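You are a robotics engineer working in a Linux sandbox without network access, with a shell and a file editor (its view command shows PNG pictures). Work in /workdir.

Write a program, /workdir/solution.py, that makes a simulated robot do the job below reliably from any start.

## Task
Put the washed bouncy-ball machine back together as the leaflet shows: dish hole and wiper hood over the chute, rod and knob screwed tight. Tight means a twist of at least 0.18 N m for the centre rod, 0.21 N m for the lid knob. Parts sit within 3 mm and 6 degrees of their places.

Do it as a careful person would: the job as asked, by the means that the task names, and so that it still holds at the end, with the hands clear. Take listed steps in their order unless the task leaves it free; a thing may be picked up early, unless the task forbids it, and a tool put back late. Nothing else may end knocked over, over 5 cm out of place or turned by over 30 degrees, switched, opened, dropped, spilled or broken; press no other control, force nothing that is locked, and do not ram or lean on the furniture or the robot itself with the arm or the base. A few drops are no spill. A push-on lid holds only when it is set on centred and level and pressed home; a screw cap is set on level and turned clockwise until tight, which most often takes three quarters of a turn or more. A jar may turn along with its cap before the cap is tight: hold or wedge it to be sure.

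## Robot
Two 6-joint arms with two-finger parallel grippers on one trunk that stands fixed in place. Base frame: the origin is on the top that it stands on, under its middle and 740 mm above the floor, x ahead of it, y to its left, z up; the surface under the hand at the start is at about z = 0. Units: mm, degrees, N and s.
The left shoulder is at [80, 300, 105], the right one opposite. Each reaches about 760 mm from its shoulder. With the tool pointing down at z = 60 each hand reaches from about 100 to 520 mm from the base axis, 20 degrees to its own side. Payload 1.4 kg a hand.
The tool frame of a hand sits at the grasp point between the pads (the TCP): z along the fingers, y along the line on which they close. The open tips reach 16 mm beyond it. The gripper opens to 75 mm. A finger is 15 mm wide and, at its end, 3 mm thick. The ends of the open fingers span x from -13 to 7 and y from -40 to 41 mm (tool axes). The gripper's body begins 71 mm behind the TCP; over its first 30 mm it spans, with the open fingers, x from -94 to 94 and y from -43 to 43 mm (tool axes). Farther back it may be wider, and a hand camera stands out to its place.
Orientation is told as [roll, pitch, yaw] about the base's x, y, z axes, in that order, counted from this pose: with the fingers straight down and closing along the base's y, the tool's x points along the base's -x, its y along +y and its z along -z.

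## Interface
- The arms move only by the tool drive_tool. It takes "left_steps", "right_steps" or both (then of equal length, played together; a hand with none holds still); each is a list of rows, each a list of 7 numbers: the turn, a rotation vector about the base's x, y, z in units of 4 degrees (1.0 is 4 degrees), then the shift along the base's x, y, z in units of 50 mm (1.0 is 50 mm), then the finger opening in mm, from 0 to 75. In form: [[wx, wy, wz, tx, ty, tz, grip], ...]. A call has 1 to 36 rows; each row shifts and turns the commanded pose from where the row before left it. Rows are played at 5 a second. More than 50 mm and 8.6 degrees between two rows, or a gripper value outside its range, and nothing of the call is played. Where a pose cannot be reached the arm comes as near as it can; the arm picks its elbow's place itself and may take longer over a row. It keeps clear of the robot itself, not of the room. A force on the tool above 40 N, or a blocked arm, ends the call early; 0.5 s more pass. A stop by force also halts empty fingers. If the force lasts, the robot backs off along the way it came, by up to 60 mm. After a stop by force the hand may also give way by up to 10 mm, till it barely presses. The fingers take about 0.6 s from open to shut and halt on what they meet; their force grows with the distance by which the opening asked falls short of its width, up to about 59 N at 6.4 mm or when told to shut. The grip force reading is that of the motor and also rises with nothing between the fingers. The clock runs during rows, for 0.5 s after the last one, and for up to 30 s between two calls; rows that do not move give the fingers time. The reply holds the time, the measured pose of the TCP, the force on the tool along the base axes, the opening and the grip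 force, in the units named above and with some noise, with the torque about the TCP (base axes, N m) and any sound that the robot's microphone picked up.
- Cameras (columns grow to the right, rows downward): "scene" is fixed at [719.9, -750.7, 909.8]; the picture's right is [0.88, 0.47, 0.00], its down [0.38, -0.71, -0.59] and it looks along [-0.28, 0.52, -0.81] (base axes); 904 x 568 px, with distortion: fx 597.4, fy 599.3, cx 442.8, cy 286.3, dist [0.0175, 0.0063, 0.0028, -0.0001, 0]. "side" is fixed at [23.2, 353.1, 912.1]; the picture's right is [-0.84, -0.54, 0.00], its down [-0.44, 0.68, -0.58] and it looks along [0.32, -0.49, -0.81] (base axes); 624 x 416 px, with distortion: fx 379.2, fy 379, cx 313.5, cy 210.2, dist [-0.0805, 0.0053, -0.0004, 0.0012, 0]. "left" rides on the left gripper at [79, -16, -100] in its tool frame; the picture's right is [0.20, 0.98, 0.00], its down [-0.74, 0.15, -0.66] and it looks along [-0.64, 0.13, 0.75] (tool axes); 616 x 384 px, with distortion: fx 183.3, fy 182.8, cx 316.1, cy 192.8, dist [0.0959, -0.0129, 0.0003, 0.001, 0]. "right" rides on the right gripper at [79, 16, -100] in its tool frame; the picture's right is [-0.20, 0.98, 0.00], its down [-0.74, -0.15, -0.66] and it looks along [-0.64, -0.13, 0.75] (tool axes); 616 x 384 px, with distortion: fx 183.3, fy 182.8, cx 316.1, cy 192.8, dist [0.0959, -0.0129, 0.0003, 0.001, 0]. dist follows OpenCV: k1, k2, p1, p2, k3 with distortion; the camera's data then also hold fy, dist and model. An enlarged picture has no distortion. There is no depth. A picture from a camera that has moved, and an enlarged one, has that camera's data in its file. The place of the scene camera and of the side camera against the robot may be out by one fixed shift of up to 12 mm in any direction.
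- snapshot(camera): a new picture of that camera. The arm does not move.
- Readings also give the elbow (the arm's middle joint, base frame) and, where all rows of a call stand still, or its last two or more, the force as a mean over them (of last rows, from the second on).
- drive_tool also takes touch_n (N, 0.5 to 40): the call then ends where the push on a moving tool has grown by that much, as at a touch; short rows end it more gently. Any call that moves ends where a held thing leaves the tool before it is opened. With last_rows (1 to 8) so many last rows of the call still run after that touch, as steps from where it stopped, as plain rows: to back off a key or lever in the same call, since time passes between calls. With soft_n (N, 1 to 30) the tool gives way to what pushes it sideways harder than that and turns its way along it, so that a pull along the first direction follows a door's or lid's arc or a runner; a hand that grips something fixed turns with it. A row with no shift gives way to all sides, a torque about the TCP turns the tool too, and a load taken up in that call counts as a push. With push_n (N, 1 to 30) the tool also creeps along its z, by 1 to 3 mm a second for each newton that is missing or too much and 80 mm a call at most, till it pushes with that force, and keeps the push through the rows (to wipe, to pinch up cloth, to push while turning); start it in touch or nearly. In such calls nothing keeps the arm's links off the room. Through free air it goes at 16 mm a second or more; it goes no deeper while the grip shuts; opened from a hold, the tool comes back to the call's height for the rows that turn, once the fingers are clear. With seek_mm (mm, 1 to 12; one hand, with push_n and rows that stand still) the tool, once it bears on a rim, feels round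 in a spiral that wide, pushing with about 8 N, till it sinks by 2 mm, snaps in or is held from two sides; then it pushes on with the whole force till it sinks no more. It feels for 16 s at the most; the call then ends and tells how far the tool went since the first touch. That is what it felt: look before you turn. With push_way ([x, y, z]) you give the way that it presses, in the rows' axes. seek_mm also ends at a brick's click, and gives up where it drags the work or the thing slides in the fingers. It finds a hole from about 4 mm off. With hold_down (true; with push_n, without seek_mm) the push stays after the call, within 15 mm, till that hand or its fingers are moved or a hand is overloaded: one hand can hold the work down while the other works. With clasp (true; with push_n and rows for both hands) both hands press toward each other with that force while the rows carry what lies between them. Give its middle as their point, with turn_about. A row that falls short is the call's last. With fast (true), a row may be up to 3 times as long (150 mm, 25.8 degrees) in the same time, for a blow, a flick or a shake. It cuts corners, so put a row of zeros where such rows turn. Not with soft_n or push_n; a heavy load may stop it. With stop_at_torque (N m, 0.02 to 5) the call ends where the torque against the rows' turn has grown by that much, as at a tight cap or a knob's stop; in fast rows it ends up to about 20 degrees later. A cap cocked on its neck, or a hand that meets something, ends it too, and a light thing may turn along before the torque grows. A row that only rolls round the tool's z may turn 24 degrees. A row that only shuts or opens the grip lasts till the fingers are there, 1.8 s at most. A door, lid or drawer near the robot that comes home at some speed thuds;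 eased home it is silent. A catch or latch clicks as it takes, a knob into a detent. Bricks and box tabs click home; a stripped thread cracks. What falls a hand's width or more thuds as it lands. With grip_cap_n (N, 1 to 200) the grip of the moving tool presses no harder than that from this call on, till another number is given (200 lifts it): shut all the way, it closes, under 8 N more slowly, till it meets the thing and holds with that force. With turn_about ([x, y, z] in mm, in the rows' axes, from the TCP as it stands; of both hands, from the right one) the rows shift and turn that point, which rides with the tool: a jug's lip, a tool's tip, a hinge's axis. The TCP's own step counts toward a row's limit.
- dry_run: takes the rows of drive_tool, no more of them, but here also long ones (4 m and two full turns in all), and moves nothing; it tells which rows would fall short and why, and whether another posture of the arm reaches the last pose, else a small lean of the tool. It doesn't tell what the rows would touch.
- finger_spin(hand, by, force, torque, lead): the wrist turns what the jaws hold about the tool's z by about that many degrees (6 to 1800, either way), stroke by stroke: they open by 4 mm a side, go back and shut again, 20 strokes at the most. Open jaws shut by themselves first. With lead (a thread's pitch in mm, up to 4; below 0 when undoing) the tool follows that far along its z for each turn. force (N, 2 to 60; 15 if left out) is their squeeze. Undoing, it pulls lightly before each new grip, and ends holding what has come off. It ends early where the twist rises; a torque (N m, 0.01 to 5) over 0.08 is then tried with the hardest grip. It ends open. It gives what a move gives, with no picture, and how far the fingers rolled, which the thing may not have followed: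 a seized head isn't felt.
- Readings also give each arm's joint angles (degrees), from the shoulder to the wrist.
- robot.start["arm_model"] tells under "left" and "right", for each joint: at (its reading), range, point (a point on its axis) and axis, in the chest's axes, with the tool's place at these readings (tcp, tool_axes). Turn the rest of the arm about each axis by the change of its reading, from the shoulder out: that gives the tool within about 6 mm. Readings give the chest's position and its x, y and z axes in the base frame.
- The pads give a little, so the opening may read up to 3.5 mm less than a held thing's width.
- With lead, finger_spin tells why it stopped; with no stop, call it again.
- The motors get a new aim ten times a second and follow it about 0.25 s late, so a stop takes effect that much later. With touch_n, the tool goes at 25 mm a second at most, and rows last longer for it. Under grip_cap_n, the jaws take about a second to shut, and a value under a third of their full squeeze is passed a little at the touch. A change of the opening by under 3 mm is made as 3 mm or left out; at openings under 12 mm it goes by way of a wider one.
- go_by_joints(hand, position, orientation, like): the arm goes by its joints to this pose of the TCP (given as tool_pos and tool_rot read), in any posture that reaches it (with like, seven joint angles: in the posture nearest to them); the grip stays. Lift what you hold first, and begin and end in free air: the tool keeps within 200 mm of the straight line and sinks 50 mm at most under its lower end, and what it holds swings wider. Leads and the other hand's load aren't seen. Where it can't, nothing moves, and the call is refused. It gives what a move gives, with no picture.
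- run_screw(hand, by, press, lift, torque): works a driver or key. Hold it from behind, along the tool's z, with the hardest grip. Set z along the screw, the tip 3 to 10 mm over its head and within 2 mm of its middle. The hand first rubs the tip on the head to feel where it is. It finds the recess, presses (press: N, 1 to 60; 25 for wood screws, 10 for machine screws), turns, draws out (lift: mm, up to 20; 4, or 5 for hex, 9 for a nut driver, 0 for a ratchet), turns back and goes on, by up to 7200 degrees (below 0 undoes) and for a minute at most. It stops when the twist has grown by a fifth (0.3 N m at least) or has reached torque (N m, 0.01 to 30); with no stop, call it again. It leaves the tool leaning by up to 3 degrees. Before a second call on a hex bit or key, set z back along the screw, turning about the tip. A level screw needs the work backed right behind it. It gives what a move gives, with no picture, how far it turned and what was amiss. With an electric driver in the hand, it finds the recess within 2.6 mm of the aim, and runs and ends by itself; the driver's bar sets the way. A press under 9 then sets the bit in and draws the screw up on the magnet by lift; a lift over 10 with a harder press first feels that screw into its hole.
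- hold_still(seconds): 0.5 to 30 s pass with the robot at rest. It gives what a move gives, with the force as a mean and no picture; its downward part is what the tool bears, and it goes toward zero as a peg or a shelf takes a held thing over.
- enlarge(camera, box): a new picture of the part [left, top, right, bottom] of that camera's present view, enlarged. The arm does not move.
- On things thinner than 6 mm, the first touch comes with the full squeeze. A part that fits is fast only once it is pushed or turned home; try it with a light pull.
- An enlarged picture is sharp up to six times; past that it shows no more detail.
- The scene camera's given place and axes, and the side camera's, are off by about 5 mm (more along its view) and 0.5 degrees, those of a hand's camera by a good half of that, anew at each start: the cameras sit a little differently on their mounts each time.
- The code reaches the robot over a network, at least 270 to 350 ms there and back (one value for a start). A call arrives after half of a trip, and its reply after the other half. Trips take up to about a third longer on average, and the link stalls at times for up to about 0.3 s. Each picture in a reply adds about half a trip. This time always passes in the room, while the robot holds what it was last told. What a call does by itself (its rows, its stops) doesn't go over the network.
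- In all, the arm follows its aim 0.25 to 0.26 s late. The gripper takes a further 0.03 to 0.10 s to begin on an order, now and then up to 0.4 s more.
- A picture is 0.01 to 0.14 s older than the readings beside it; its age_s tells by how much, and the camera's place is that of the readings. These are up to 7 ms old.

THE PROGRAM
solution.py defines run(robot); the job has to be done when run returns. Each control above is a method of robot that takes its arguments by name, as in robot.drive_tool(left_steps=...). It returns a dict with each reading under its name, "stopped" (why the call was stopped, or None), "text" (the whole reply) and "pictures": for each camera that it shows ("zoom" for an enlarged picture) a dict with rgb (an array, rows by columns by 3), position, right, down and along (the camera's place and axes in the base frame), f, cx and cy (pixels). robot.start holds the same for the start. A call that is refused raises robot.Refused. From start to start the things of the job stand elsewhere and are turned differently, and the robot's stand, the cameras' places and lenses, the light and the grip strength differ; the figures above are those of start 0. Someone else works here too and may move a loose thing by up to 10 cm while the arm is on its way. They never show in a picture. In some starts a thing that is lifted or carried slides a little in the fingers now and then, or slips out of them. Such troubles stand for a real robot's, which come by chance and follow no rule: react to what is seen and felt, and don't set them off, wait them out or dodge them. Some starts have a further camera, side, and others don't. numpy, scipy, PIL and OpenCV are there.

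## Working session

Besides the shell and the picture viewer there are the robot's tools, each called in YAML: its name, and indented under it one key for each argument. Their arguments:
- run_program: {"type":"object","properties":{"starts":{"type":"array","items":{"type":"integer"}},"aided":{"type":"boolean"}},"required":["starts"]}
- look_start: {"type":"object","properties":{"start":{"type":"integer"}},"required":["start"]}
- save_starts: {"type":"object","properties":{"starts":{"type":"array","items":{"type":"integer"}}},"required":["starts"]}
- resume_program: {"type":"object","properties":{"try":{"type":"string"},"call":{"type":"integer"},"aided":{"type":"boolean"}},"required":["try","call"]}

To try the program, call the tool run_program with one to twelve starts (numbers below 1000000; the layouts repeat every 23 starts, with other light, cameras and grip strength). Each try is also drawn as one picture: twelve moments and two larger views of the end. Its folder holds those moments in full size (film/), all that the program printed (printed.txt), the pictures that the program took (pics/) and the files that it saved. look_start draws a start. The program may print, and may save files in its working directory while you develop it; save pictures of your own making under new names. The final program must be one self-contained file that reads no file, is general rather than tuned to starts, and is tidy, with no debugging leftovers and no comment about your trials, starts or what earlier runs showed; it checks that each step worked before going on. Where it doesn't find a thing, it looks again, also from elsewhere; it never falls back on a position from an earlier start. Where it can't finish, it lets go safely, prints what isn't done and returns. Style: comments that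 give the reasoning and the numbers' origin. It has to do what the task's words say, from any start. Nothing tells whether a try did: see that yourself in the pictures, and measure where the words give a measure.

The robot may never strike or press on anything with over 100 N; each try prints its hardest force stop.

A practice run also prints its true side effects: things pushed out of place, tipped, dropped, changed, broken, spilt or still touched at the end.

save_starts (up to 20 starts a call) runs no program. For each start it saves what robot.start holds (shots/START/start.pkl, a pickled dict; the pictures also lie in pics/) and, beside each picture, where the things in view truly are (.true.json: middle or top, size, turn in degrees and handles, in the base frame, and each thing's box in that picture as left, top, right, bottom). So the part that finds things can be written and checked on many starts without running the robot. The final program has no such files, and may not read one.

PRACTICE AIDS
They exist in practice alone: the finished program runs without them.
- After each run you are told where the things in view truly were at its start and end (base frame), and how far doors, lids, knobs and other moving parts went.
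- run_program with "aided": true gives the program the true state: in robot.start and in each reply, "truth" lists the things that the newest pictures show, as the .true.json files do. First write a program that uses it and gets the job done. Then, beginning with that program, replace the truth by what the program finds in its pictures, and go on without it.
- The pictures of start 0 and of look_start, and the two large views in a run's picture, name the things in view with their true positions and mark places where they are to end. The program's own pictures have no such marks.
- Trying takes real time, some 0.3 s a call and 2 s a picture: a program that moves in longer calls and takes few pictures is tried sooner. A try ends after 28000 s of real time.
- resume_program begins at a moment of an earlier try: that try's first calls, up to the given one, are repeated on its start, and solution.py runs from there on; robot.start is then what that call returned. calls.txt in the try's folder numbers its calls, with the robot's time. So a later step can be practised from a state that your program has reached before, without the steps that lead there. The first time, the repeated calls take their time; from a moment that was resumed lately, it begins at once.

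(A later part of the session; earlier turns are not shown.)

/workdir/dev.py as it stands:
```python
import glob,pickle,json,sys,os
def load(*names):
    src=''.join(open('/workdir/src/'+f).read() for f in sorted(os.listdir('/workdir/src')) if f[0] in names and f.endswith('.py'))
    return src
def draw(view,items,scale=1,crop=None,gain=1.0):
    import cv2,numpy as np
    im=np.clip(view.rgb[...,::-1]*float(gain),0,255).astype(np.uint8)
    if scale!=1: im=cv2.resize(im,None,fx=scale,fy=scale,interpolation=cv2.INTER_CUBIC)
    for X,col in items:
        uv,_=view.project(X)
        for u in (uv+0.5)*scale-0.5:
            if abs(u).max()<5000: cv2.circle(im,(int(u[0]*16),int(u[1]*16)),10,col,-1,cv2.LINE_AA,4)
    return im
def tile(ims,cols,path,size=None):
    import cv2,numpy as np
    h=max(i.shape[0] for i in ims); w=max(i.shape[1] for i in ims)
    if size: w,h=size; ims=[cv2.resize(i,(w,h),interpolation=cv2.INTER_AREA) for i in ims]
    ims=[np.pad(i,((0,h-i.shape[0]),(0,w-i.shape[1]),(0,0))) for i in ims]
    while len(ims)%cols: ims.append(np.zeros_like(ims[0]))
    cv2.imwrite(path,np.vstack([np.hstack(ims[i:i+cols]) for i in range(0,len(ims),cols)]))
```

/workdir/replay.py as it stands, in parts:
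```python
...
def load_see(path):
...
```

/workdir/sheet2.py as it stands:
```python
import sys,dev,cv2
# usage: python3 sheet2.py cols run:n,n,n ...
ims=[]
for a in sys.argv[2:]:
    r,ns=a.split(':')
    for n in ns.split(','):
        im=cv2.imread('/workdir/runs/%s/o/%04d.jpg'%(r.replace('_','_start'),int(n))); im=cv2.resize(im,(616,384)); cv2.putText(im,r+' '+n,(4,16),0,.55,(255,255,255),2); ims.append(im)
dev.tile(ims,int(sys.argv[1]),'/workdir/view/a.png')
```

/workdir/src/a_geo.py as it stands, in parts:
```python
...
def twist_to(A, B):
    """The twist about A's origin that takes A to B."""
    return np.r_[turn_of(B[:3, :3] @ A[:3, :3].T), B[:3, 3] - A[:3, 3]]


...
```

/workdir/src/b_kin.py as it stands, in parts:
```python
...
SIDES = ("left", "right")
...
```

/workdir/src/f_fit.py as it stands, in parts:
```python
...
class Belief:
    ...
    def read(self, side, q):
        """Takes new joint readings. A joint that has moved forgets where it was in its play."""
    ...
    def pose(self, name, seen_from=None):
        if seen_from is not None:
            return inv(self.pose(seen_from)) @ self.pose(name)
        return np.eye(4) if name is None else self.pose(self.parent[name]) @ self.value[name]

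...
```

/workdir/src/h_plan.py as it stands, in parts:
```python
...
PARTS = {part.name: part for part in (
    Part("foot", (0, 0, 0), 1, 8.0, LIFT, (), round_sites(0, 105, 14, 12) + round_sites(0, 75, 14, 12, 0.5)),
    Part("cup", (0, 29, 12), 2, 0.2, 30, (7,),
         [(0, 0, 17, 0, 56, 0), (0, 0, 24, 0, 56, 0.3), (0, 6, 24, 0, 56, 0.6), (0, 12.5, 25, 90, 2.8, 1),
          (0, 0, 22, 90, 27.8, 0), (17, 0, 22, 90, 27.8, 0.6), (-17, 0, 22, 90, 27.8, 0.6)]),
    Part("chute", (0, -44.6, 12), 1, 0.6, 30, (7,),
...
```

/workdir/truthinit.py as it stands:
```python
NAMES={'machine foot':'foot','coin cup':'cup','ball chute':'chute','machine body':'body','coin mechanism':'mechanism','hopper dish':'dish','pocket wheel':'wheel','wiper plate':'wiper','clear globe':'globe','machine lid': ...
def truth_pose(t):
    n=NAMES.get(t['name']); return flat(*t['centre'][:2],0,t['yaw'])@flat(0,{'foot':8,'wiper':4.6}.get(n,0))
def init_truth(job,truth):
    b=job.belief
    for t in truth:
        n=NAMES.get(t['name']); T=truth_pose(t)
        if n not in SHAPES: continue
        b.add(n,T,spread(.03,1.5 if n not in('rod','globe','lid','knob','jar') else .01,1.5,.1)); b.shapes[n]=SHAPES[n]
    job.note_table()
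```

```bash
cd /workdir; python3 sheet2.py 3 029_154:133,140,146,152,158,178,230,258,346; cp view/a.png view/b.png; python3 sheet2.py 3 029_161:203,209,216,222,249,267,300,420,428; cat dbg.py | head -120; cat replay.py
```

```text
# ---- debugging wrapper (never part of the final program)
import pickle, time, traceback, os
np.set_printoptions(precision=2, suppress=True, linewidth=200)
LOG = open('log.txt', 'w')
def log(*a):
    print(*a, file=LOG, flush=True)
class Spy:
    def __init__(self, robot, n=0):
        self._r, self.n, self.truth, self.start, self.t = robot, n, {}, robot.start, 0
        self.Refused = robot.Refused
        self._note(robot.start)
    def _note(self, r):
        for t in r.get('truth', []): self.truth[NAMES.get(t['name'], t['name'])] = dict(t, n=self.n)
        self.t = r.get('t', self.t)
    def __getattr__(self, k):
        f = getattr(self._r, k)
        def g(**kw):
            r = f(**kw); self.n += 1; self._note(r)
            if k != 'enlarge':
                s = 'left' if 'left_steps' in kw or kw.get('hand') == 'left' else 'right'
                log('  #%d t%.0f %s %s n%d %s' % (self.n, self.t, k[:4], s[0], len(kw.get(s + '_steps', ())), {a: b for a, b in kw.items() if 'steps' not in a} or ''),
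                    r.get(s + '_tool_pos'), 'F', r.get(s + '_force'), 'M', r.get(s + '_wrist_torque'), 'w', r.get(s + '_width'), r.get('stopped') or '', r.get('sound') or '')
                extra = [l for l in r['text'].split('\n') if l.strip() and not l.startswith(('left_', 'right_', 'chest', 't:', 'truth')) and 'joints allow' not in l and 'every row is in' not in l]
                if extra: log('     TEXT', ' | '.join(extra)[:400])
            return r
        return g
def true_err(job, n, old=False):
    t = job.robot.truth.get(n)
    if t is None or (t['n'] != job.robot.n and not old) or n not in SHAPES: return ''
    T = job.belief.pose(n); c = apply(T, SHAPES[n].middle)
    return 'err%s yaw%.1f tilt%.1f/%.1f' % (np.round(c - t['centre'], 1), wrap(yaw_of(T) - t['yaw'], 360 / PARTS[n].fold if n in PARTS else 360), tilt_of(T), t.get('tilt', 0))
def true_seat(job, n):
    t, f = job.robot.truth.get(n), job.robot.truth.get('foot')
    if t is None or f is None: return ''
    F = truth_pose(f); S = F @ raised(PARTS[n].seat, -PARTS[n].thread * (n in job.machine))
    d = F[:3, :3].T @ (np.array(t['centre']) - apply(S, SHAPES[n].middle))
    return 'TRUE %s yaw %.0f tilt %.0f (#%d)' % (np.round(d, 1), wrap(t['yaw'] - f['yaw'], 360 / PARTS[n].fold), t.get('tilt', 0), t['n'])
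SAVE = dict(pics=True, views=False)
_see = Scout.see
_fitted = Belief.fitted
LAST = {}
def fitted(self, view, names, wide=True):
    trial, sights = _fitted(self, view, names, wide)
    LAST.update({s.thing: (s.match, len(s.pts)) for s in sights}); return trial, sights
Belief.fitted = fitted
def see(self, v, names, *a, **k):
    before = self.belief.copy(); t0 = time.process_time(); LAST.clear()
    if SAVE['views']:
        os.makedirs('v', exist_ok=True)
        b = before.copy(); b.shapes = {n: (None if n in SHAPES else s) for n, s in b.shapes.items()}
        open('v/%04d.pkl' % self.robot.n, 'wb').write(dumb((b, [dict(vars(v), smooth=None, fields={})], names, self.robot.truth)))
    out = _see(self, v, names, *a, **k)
    wide = k.get('keep') is False
    rel = true_seat(self, self.held.name) if self.held and 'foot' in names and not wide else ''
    if rel:
        d = twist_to(self.held.part.seat @ self.held.put, self.belief.pose(self.held.name, 'foot')); rel += ' BELIEF %s' % np.round(d[[3, 4, 5, 2, 0, 1]], 1)
    log(' see #%d %s %.1fs' % (self.robot.n, v.camera[:-4], time.process_time() - t0),
        '; '.join('%s%s %.2f/%d%s' % (n[:4], {True: '', False: '!!', None: '?'}[s], *LAST.get(n, (0, 0)), ' ' + true_err(self, n) if i < 1 and not rel and not wide else '') for i, (n, s) in enumerate(out.items()) if (not wide and (i == 0 or s is not None)) or s is False or (s and LAST[n][0] < .5)), rel)
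    if SAVE['pics']:
        os.makedirs('o', exist_ok=True)
        im = np.clip(v.rgb[..., ::-1] * 1.0, 0, 255).astype(np.uint8)
        for b, col in ((before, (0, 0, 255)), (self.belief, (0, 255, 255))):
            for n in names:
                pts, _ = b.outline(v, n, 200)
                for u in v.project(apply(b.pose(n), pts))[0]:
                    cv2.circle(im, (int(u[0] * 16), int(u[1] * 16)), 9, col, -1, cv2.LINE_AA, 4)
        cv2.imwrite('o/%04d.jpg' % self.robot.n, im, [1, 85])
    return out
Scout.see = see
def traced(name):
    f = getattr(Job, name)
    def g(self, *a, **k):
        log('>> %s #%d' % (name, self.robot.n), *[getattr(x, 'name', None) or (x if isinstance(x, str) else '') for x in a])
        try: r = f(self, *a, **k)
        except Trouble as e:
            if not getattr(e, 'told', 0): log('!! TROUBLE in %s: %r' % (name, e)); e.told = 1
            raise
        if r is not None: log('<< %s' % name, r)
        if name in ('insert', 'release', 'tighten'): log('  ', a[0].name, true_seat(self, a[0].name))
        return r
    setattr(Job, name, g)
for _n in ('pick', 'insert', 'release', 'put_down', 'tighten', 'survey', 'find', 'fell_in', 'sway', 'approach', 'recover', 'next_leg', 'clear_off'):
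    if hasattr(Job, _n): traced(_n)
_play = Rig.play
def play(self, side, aims, **k):
    r = _play(self, side, aims, **k)
    if not r and SAVE.get('lag'): log('       lag', np.round(twist_to(self.aim[side], tool_of(side, self.reply)), 1))
    return r
Rig.play = play
def save_state(job, tag):
    keep = {k: v for k, v in vars(job).items() if k != 'robot'}
    if job.held: keep['held'] = copy.copy(job.held); keep['held'].part = None
    b = keep['belief'] = job.belief.copy()
    b.shapes = {n: (None if n in SHAPES else s) for n, s in b.shapes.items()}
    pickle.dump((job.robot.n, job.robot.truth, dumb(keep)), open('state_%s.pkl' % tag, 'wb'))
    log('== state %s at call %d' % (tag, job.robot.n))
class _P(pickle.Pickler):
    def reducer_override(self, o):
        if type(o).__name__ in ('Belief', 'Shape', 'Hull', 'Lathe', 'Leg', 'Grasp', 'View'): return (dict, ({'__cls': type(o).__name__, **vars(o)},))
        return NotImplemented
def dumb(o):
    import io
    f = io.BytesIO(); _P(f).dump(o); return f.getvalue()
def undumb(o):
    if isinstance(o, dict):
        d = {k: undumb(v) for k, v in o.items()}
        if '__cls' in d:
            x = object.__new__(globals()[d.pop('__cls')]); x.__dict__.update(d); return x
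        return d
    if isinstance(o, list): return [undumb(v) for v in o]
    if isinstance(o, tuple): return tuple(undumb(v) for v in o)
    return o
def load_state(robot, path):
    n, truth, keep = pickle.load(open(path, 'rb'))
    job = object.__new__(Job); job.__dict__.update(undumb(pickle.loads(keep)))
    job.belief.shapes = {n: SHAPES.get(n, s) for n, s in job.belief.shapes.items()}
    if job.held: job.held.part = PARTS[job.held.name]
    if robot is not None:
        job.robot = Spy(robot, n); job.robot.truth = {**truth, **job.robot.truth}
    return job
"""Offline: redo saved `see` calls.  from replay import *"""
import dev,pickle,glob,time,os,sys
exec(dev.load(*'abcdefghijklmnop')); exec(open('/workdir/truthinit.py').read())
_s=open('/workdir/dbg.py').read(); exec(_s[_s.index('class _P('):_s.index('def load_state')])
np.set_printoptions(precision=2,suppress=True,linewidth=200)
def load_see(path):
    b,views,names,truth=undumb(pickle.load(open(path,'rb')))
    b.shapes={n:SHAPES.get(n,s) for n,s in b.shapes.items()}
    for s in SIDES:
        w=b.shapes[s].high[1]*2-60; b.shapes[s]=make_fingers(round(w))
    out=[]
    for d in views:
        v=object.__new__(View); v.__dict__.update(d); v.fields={}
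        v.smooth=cv2.GaussianBlur(v.rgb.astype(np.float32)+25,(0,0),0.9); out.append(v)
    return b,out,names,truth
def overlay(v,beliefs,names):
    im=v.rgb[...,::-1].copy()
    for b,col in zip(beliefs,((0,0,255),(0,255,255),(255,255,0))):
        for n in names:
            pts,_=b.outline(v,n,300)
            for u in v.project(apply(b.pose(n),pts))[0]: cv2.circle(im,(int(u[0]*16),int(u[1]*16)),9,col,-1,cv2.LINE_AA,4)
    return im[ WARN:0@0.027] global loadsave.cpp:275 findDecoder imread_('/workdir/runs/029_start154/o/0133.jpg'): can't open/read file: check file path/integrity
Traceback (most recent call last):
  File "/workdir/sheet2.py", line 7, in <module>
    im=cv2.imread('/workdir/runs/%s/o/%04d.jpg'%(r.replace('_','_start'),int(n))); im=cv2.resize(im,(616,384)); cv2.putText(im,r+' '+n,(4,16),0,.55,(255,255,255),2); ims.append(im)
                                                                                      ~~~~~~~~~~^^^^^^^^^^^^^^
cv2.error: OpenCV(4.12.0) /io/opencv/modules/imgproc/src/resize.cpp:4208: error: (-215:Assertion failed) !ssize.empty() in function 'resize'

[ WARN:0@0.031] global loadsave.cpp:275 findDecoder imread_('/workdir/runs/029_start161/o/0267.jpg'): can't open/read file: check file path/integrity
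Traceback (most recent call last):
  File "/workdir/sheet2.py", line 7, in <module>
    im=cv2.imread('/workdir/runs/%s/o/%04d.jpg'%(r.replace('_','_start'),int(n))); im=cv2.resize(im,(616,384)); cv2.putText(im,r+' '+n,(4,16),0,.55,(255,255,255),2); ims.append(im)
                                                                                      ~~~~~~~~~~^^^^^^^^^^^^^^
cv2.error: OpenCV(4.12.0) /io/opencv/modules/imgproc/src/resize.cpp:4208: error: (-215:Assertion failed) !ssize.empty() in function 'resize'
```

View /workdir/view/b.png

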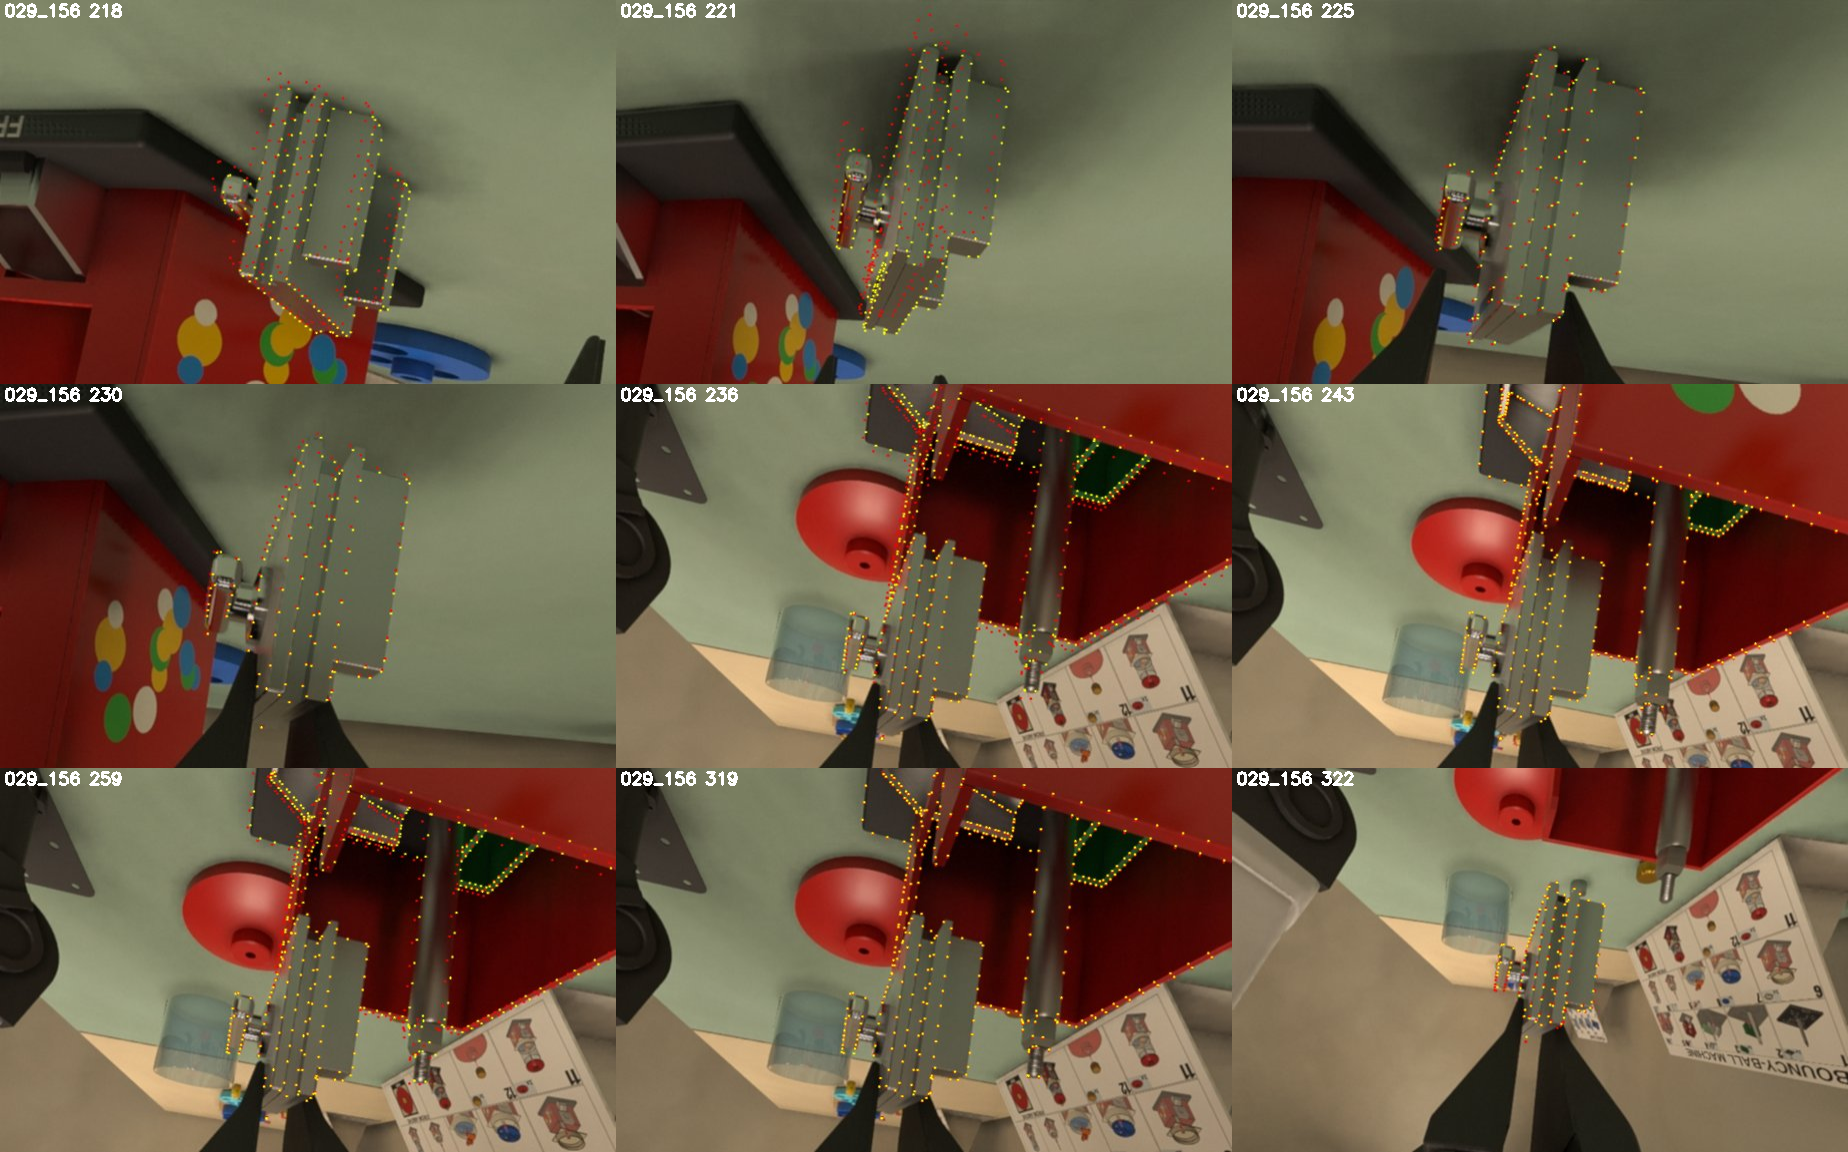

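View /workdir/view/a.png

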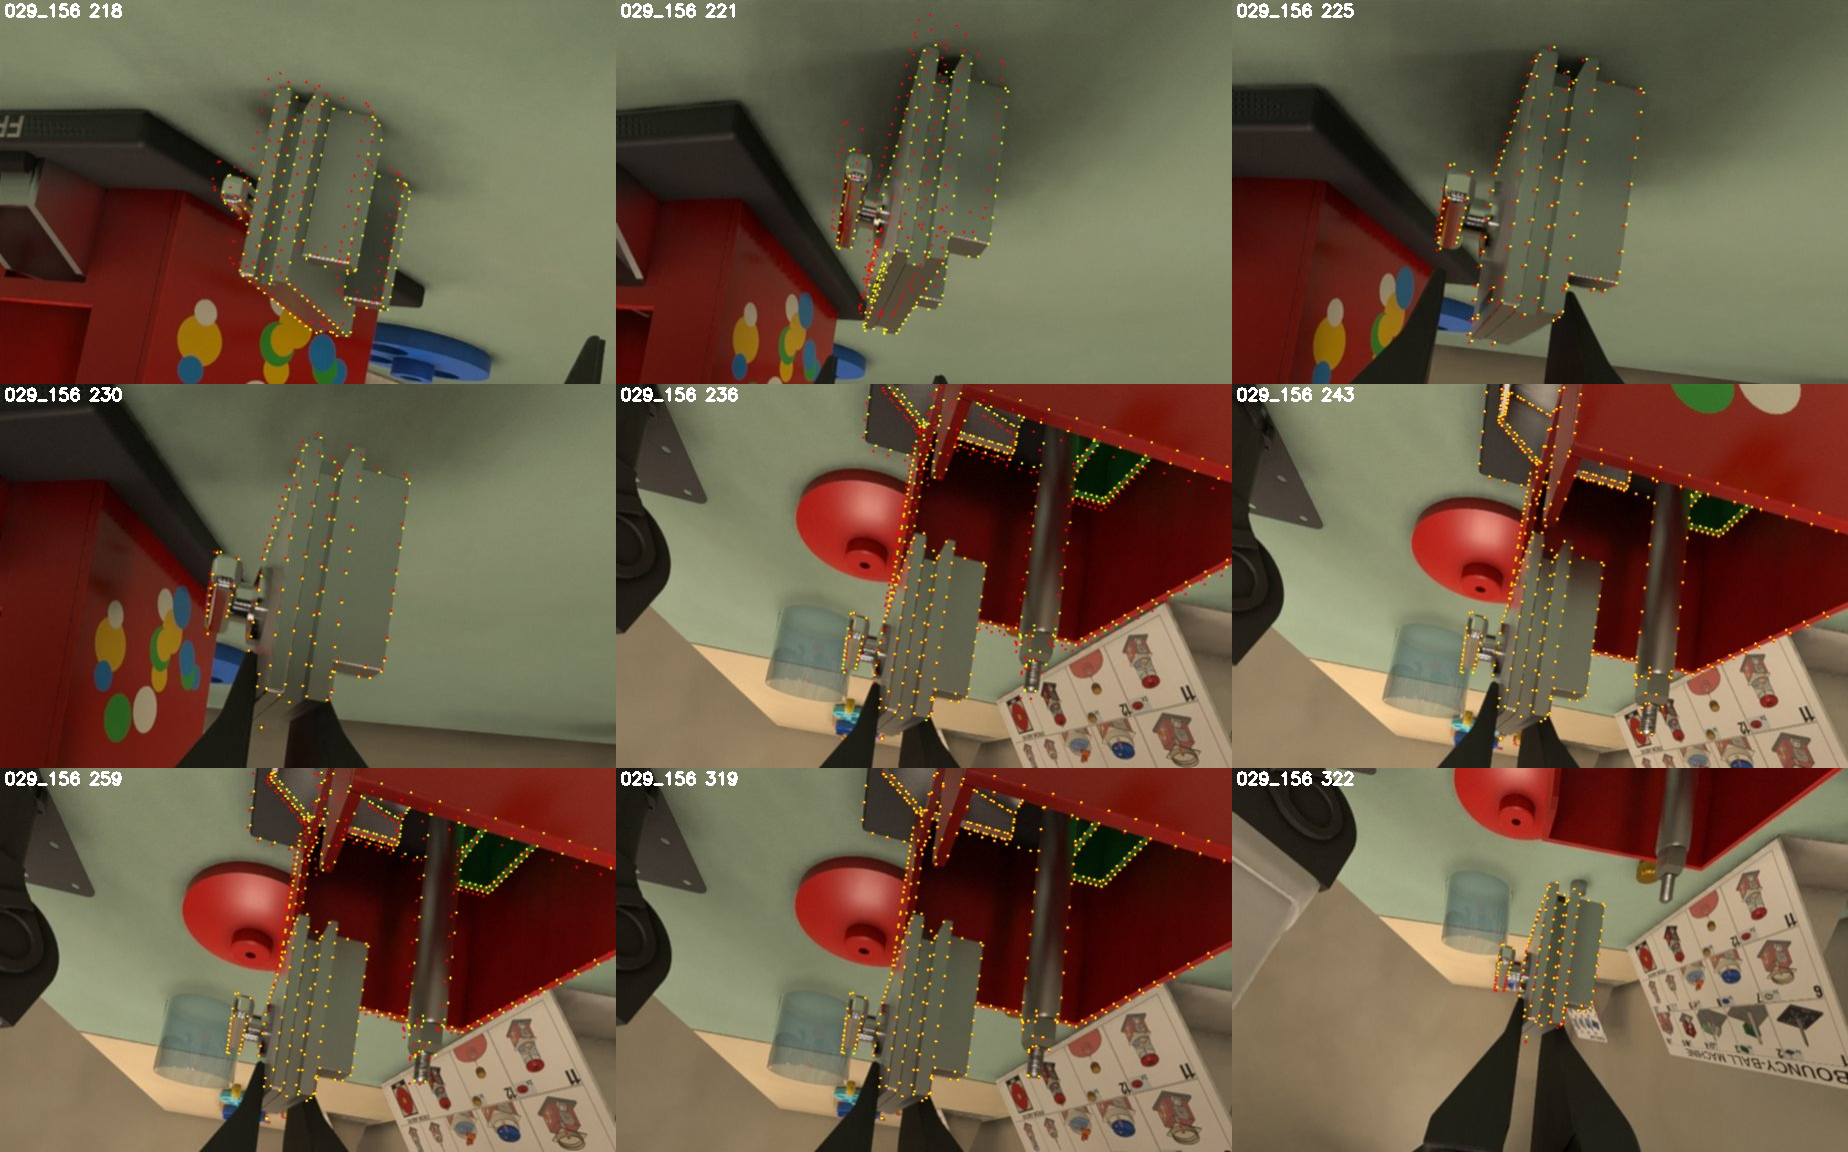

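```bash
cd /workdir; cat > sheet2.py <<'EOF'
import sys,cv2,numpy as np,glob,os
cols=int(sys.argv[1]); ims=[]
if os.path.exists('/workdir/view/a.png'): os.remove('/workdir/view/a.png')
for a in sys.argv[2:]:
    r,ns=a.split(':'); d='/workdir/runs/%s/o/'%r.replace('_','_start'); have=[int(f[:4]) for f in os.listdir(d)]
    for n in ns.split(','):
        n=min(have,key=lambda h:abs(h-int(n)-.1))
        im=cv2.resize(cv2.imread(d+'%04d.jpg'%n),(616,384)); cv2.putText(im,'%s %d'%(r,n),(4,16),0,.55,(255,255,255),2); ims.append(im)
ims+=[ims[0]*0]*(-len(ims)%cols)
cv2.imwrite('/workdir/view/a.png',np.vstack([np.hstack(ims[i:i+cols]) for i in range(0,len(ims),cols)]))
EOF
python3 sheet2.py 3 029_154:134,141,147,153,179,231 029_161:203,216,222 && cat > /tmp/t.py <<'EOF'
exec(open('replay.py').read())
for run,name,lo,hi in (('029_start161','body',185,434),('029_start156','mechanism',225,330),('029_start154','chute',125,240)):
    print(run)
    for f in sorted(glob.glob('runs/%s/v/*.pkl'%run)):
        n=int(f[-8:-4])
        if lo<n<hi:
            b,v,names,_=load_see(f)
            if name in names and b.parent[name] in SIDES and ('foot' in names):
                side=b.parent[name]; T=b.pose(name,'foot'); d=twist_to(PARTS[name].seat,T); H=b.value[name]
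                if 'H0' not in globals() or run!=last: H0=H; last=run
                print(n,'rel',d[[3,4,5,0,1,2]].round(1),'inhand',twist_to(H0,H)[[3,4,5,0,1,2]].round(1))
EOF
python3 - < /tmp/t.py | awk 'NR<16 || (NR>40 && NR<52) || NR>60 && NR<100'
```

```text
029_start161
200 rel [  0.8  -1.4 166.2  -0.8  -0.2  -0.5] inhand [0. 0. 0. 0. 0. 0.]
203 rel [-0.3  0.6 40.3 -0.  -0.1 -0.1] inhand [ 0.1  0.1  0.1 -0.2  0.1 -0.1]
209 rel [-0.1 -0.8 17.5  0.2  0.1  0. ] inhand [ 0.   0.1  0.2 -0.2  0.1 -0.2]
216 rel [ 0.7  0.4 -0.7  0.2 -0.2 -0.1] inhand [-0.   0.1  0.2 -0.2  0.1 -0.3]
218 rel [ 0.2  1.7 44.5  0.3 -0.2 -0.1] inhand [-0.   0.4 -0.1 -0.3  0.3 -0.1]
220 rel [-0.3  2.2 36.5  0.7 -0.   0. ] inhand [ 0.1  0.2 -0.1 -0.3  0.3 -0.3]
222 rel [-0.1  0.9 38.9  0.3  0.1 -0.1] inhand [ 0.2  0.2 -0.1 -0.3  0.3 -0.3]
229 rel [ 5.2 -3.3 14.5 -0.7 -1.2  0. ] inhand [ 0.2  0.2 -0.2 -0.3  0.3 -0.3]
234 rel [ 1.2 -1.1 43.3 -0.3 -0.5  0.2] inhand [ 0.3  0.3 -0.5 -0.6  0.4 -0.5]
236 rel [ 1.5 -0.2 37.6 -0.1 -0.3  0.2] inhand [ 0.5  0.3 -0.5 -0.5  0.7 -0.4]
242 rel [ 2.4 -1.  17.8 -0.2 -0.2  0.1] inhand [ 0.5  0.2 -0.5 -0.4  0.7 -0.4]
249 rel [ 2.7 -0.1 -0.9 -0.  -0.4  0.1] inhand [ 0.5  0.2 -0.5 -0.4  0.7 -0.4]
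251 rel [ 2.  -0.2 44.7 -0.3 -0.   0. ] inhand [ 0.6  0.3 -0.6 -0.4  0.9 -0.4]
253 rel [-0.6  0.5 40.  -0.   0.3  0.2] inhand [ 0.7  0.2 -0.7 -0.4  0.9 -0.4]
367 rel [ 2.2  0.3 45.7 -0.2 -0.2  0.2] inhand [ 2.9  0.6 -4.2 -0.7  3.3 -0.4]
369 rel [ 0.4  2.1 39.9  0.1 -0.  -0. ] inhand [ 3.   0.3 -4.1 -0.4  3.3 -0.4]
371 rel [-0.9  2.7 39.1  0.2  0.2  0.1] inhand [ 3.   0.3 -4.1 -0.5  3.2 -0.4]
373 rel [ 0.2  0.  36.8 -0.3 -0.1  0.2] inhand [ 3.   0.3 -4.1 -0.5  3.3 -0.4]
380 rel [ 3.4 -0.4 15.9 -0.3 -0.8 -0.2] inhand [ 3.   0.3 -4.1 -0.5  3.2 -0.4]
387 rel [ 3.2 -0.4 -1.5 -0.2 -0.5  0.6] inhand [ 3.1  0.3 -4.4 -0.7  3.3 -0.5]
389 rel [ 1.4  0.7 43.8 -0.6 -0.6  0.1] inhand [ 3.3  0.4 -4.6 -0.6  3.6 -0.5]
391 rel [-0.1  0.3 38.  -0.1 -0.2  0. ] inhand [ 3.3  0.3 -4.6 -0.5  3.6 -0.5]
393 rel [-0.9  0.9 38.7  0.1 -0.1  0. ] inhand [ 3.3  0.3 -4.6 -0.5  3.6 -0.4]
400 rel [ 2.9 -3.  14.4 -0.5 -0.9 -0.3] inhand [ 3.4  0.3 -4.6 -0.5  3.6 -0.4]
408 rel [ 0.9 -0.5 -1.5 -0.1 -0.3 -0.1] inhand [ 3.5  0.4 -4.9 -0.7  3.7 -0.6]
243 rel [-1.1  0.2 61.6 -0.   0.1 -0.1] inhand [-0.4 -0.5 -1.   0.1 -1.7  0.1]
259 rel [-0.7  0.3 73.3  0.4 -0.5 -0. ] inhand [-0.5 -0.5 -1.1  0.1 -1.8  0.1]
261 rel [ 0.1 -1.8 58.8 -0.1  0.2 -0. ] inhand [-0.6 -0.7 -1.5  0.1 -2.2  0.1]
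263 rel [-0.3  0.8 60.3 -0.1  0.1  0.1] inhand [-0.6 -0.7 -1.3  0.2 -2.2  0.1]
268 rel [ 0.5  2.  76.1  0.3 -0.7 -0. ] inhand [-0.6 -0.7 -1.2  0.2 -2.1  0.1]
270 rel [ 0.9  2.5 60.3 -0.2  0.   0.1] inhand [-0.5 -0.7 -1.5  0.2 -2.3 -0.1]
272 rel [ 1.9  1.7 63.   0.  -0.1  0. ] inhand [-0.5 -0.8 -1.3  0.3 -2.1 -0.1]
274 rel [ 0.7  0.4 59.8 -0.  -0.1 -0. ] inhand [-0.6 -0.8 -1.3  0.3 -2.2 -0.1]
279 rel [ 1.  -0.8 73.6  0.4 -0.3 -0. ] inhand [-0.5 -0.8 -1.1  0.4 -2.  -0.1]
281 rel [ 1.4  0.9 60.7  0.2  0.1  0.1] inhand [-0.6 -0.8 -1.5  0.3 -2.2 -0.1]
283 rel [-0.6  0.5 59.7  0.1  0.3 -0. ] inhand [-0.4 -0.8 -1.3  0.3 -2.  -0.1]
288 rel [ 0.5  2.2 76.8  0.4 -0.8 -0.2] inhand [-0.5 -0.8 -1.2  0.4 -1.9 -0.2]
290 rel [-1.5  1.8 60.  -0.1  0.1 -0. ] inhand [-0.3 -0.8 -1.2  0.4 -1.7 -0.2]
292 rel [-0.6  1.3 61.7 -0.  -0.3 -0.1] inhand [-0.4 -0.9 -1.2  0.5 -1.9 -0.1]
294 rel [-1.1  0.6 63.1  0.  -0.5  0. ] inhand [-0.4 -0.8 -1.2  0.5 -1.9 -0.2]
299 rel [-1.3  0.9 74.   0.3 -0.1  0.4] inhand [-0.4 -0.9 -1.1  0.5 -1.8 -0.2]
301 rel [ 0.4  0.5 60.1 -0.1  0.7  0.3] inhand [-0.3 -0.9 -1.1  0.4 -1.6 -0.2]
303 rel [ 0.6 -0.8 63.5 -0.  -0.2  0.1] inhand [-0.4 -0.9 -1.1  0.5 -1.7 -0.3]
319 rel [-0.2 -0.9 75.6  0.5 -0.8  0. ] inhand [-0.4 -0.8 -1.   0.5 -1.6 -0.3]
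328 rel [-3.5  2.9 78.9 -0.1  0.3  0.5] inhand [ 0.4 -0.7  0.2  0.6  1.  -0.5]
029_start154
134 rel [-0.9  0.1 31.6 -0.6  0.1  0.4] inhand [0. 0. 0. 0. 0. 0.]
137 rel [ 1.9  0.3 15.7  0.  -0.1  0.1] inhand [ 1.5  0.   1.  -0.2  2.2  0.1]
139 rel [-0.1  0.7 11.1  0.2 -0.1  0.2] inhand [ 1.7  0.1  1.  -0.3  2.4  0. ]
141 rel [ 0.6  0.5  8.7 -0.1 -0.   0.3] inhand [ 1.4  0.1  1.3 -0.3  2.6  0. ]
147 rel [-0.1 -0.7 21.3 -0.2 -0.1 -0.2] inhand [ 1.3  0.1  1.4 -0.3  2.7  0. ]
149 rel [-0.8 -1.4 21.4 -0.2 -0.5 -0.3] inhand [ 0.5  0.   0.  -0.5 10.5  0.4]
151 rel [-0.5 -2.  19.9 -1.3  0.   0.2] inhand [ 0.5  0.2  0.1 -0.7 10.5  0.2]
153 rel [-0.6 -5.9 12.  -0.9 -0.1 -0.1] inhand [-5.6  0.8  8.6 -1.2 10.8 -0.1]
155 rel [-0.1 -6.4 12.2 -1.1  0.1 -0.3] inhand [-5.7  0.8  8.5 -1.3 11.2 -0.1]
157 rel [ 2.  -7.9  6.5 -1.7 -0.2 -0.2] inhand [-6.3  1.1  9.2 -1.6 11.2 -0.2]
159 rel [ 1.  -6.5 10.  -1.2  0.1 -0.2] inhand [-6.3  1.   9.2 -1.5 11.1 -0.2]
170 rel [-2.9 -1.3 31.7 -0.5 -0.3  0.1] inhand [-2.4 -0.5  6.5  0.3  6.7  0.9]
173 rel [ 1.4 -1.7 12.4 -0.4  0.  -0. ] inhand [-2.7  0.   6.7 -0.1  6.   0.1]
175 rel [ 1.3 -1.4 12.9 -0.4 -0.3  0. ] inhand [-2.7  0.4  6.6 -0.6  5.8 -0. ]
177 rel [ 1.2 -1.6 12.8 -0.4 -0.3 -0.2] inhand [-2.7  0.6  6.7 -1.   5.7 -0.2]
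179 rel [ 0.5 -1.3 10.3 -0.  -0.1 -0.1] inhand [-2.7  0.7  6.7 -1.   5.8 -0.2]
184 rel [ 0.9 -0.3 16.3  0.1  0.   0.1] inhand [-2.7  0.5  6.5 -0.9  5.9  0. ]
186 rel [ 0.8 -1.1 11.7  0.1 -0.2 -0.1] inhand [-2.3  0.5  6.  -0.9  6.6  0. ]
```

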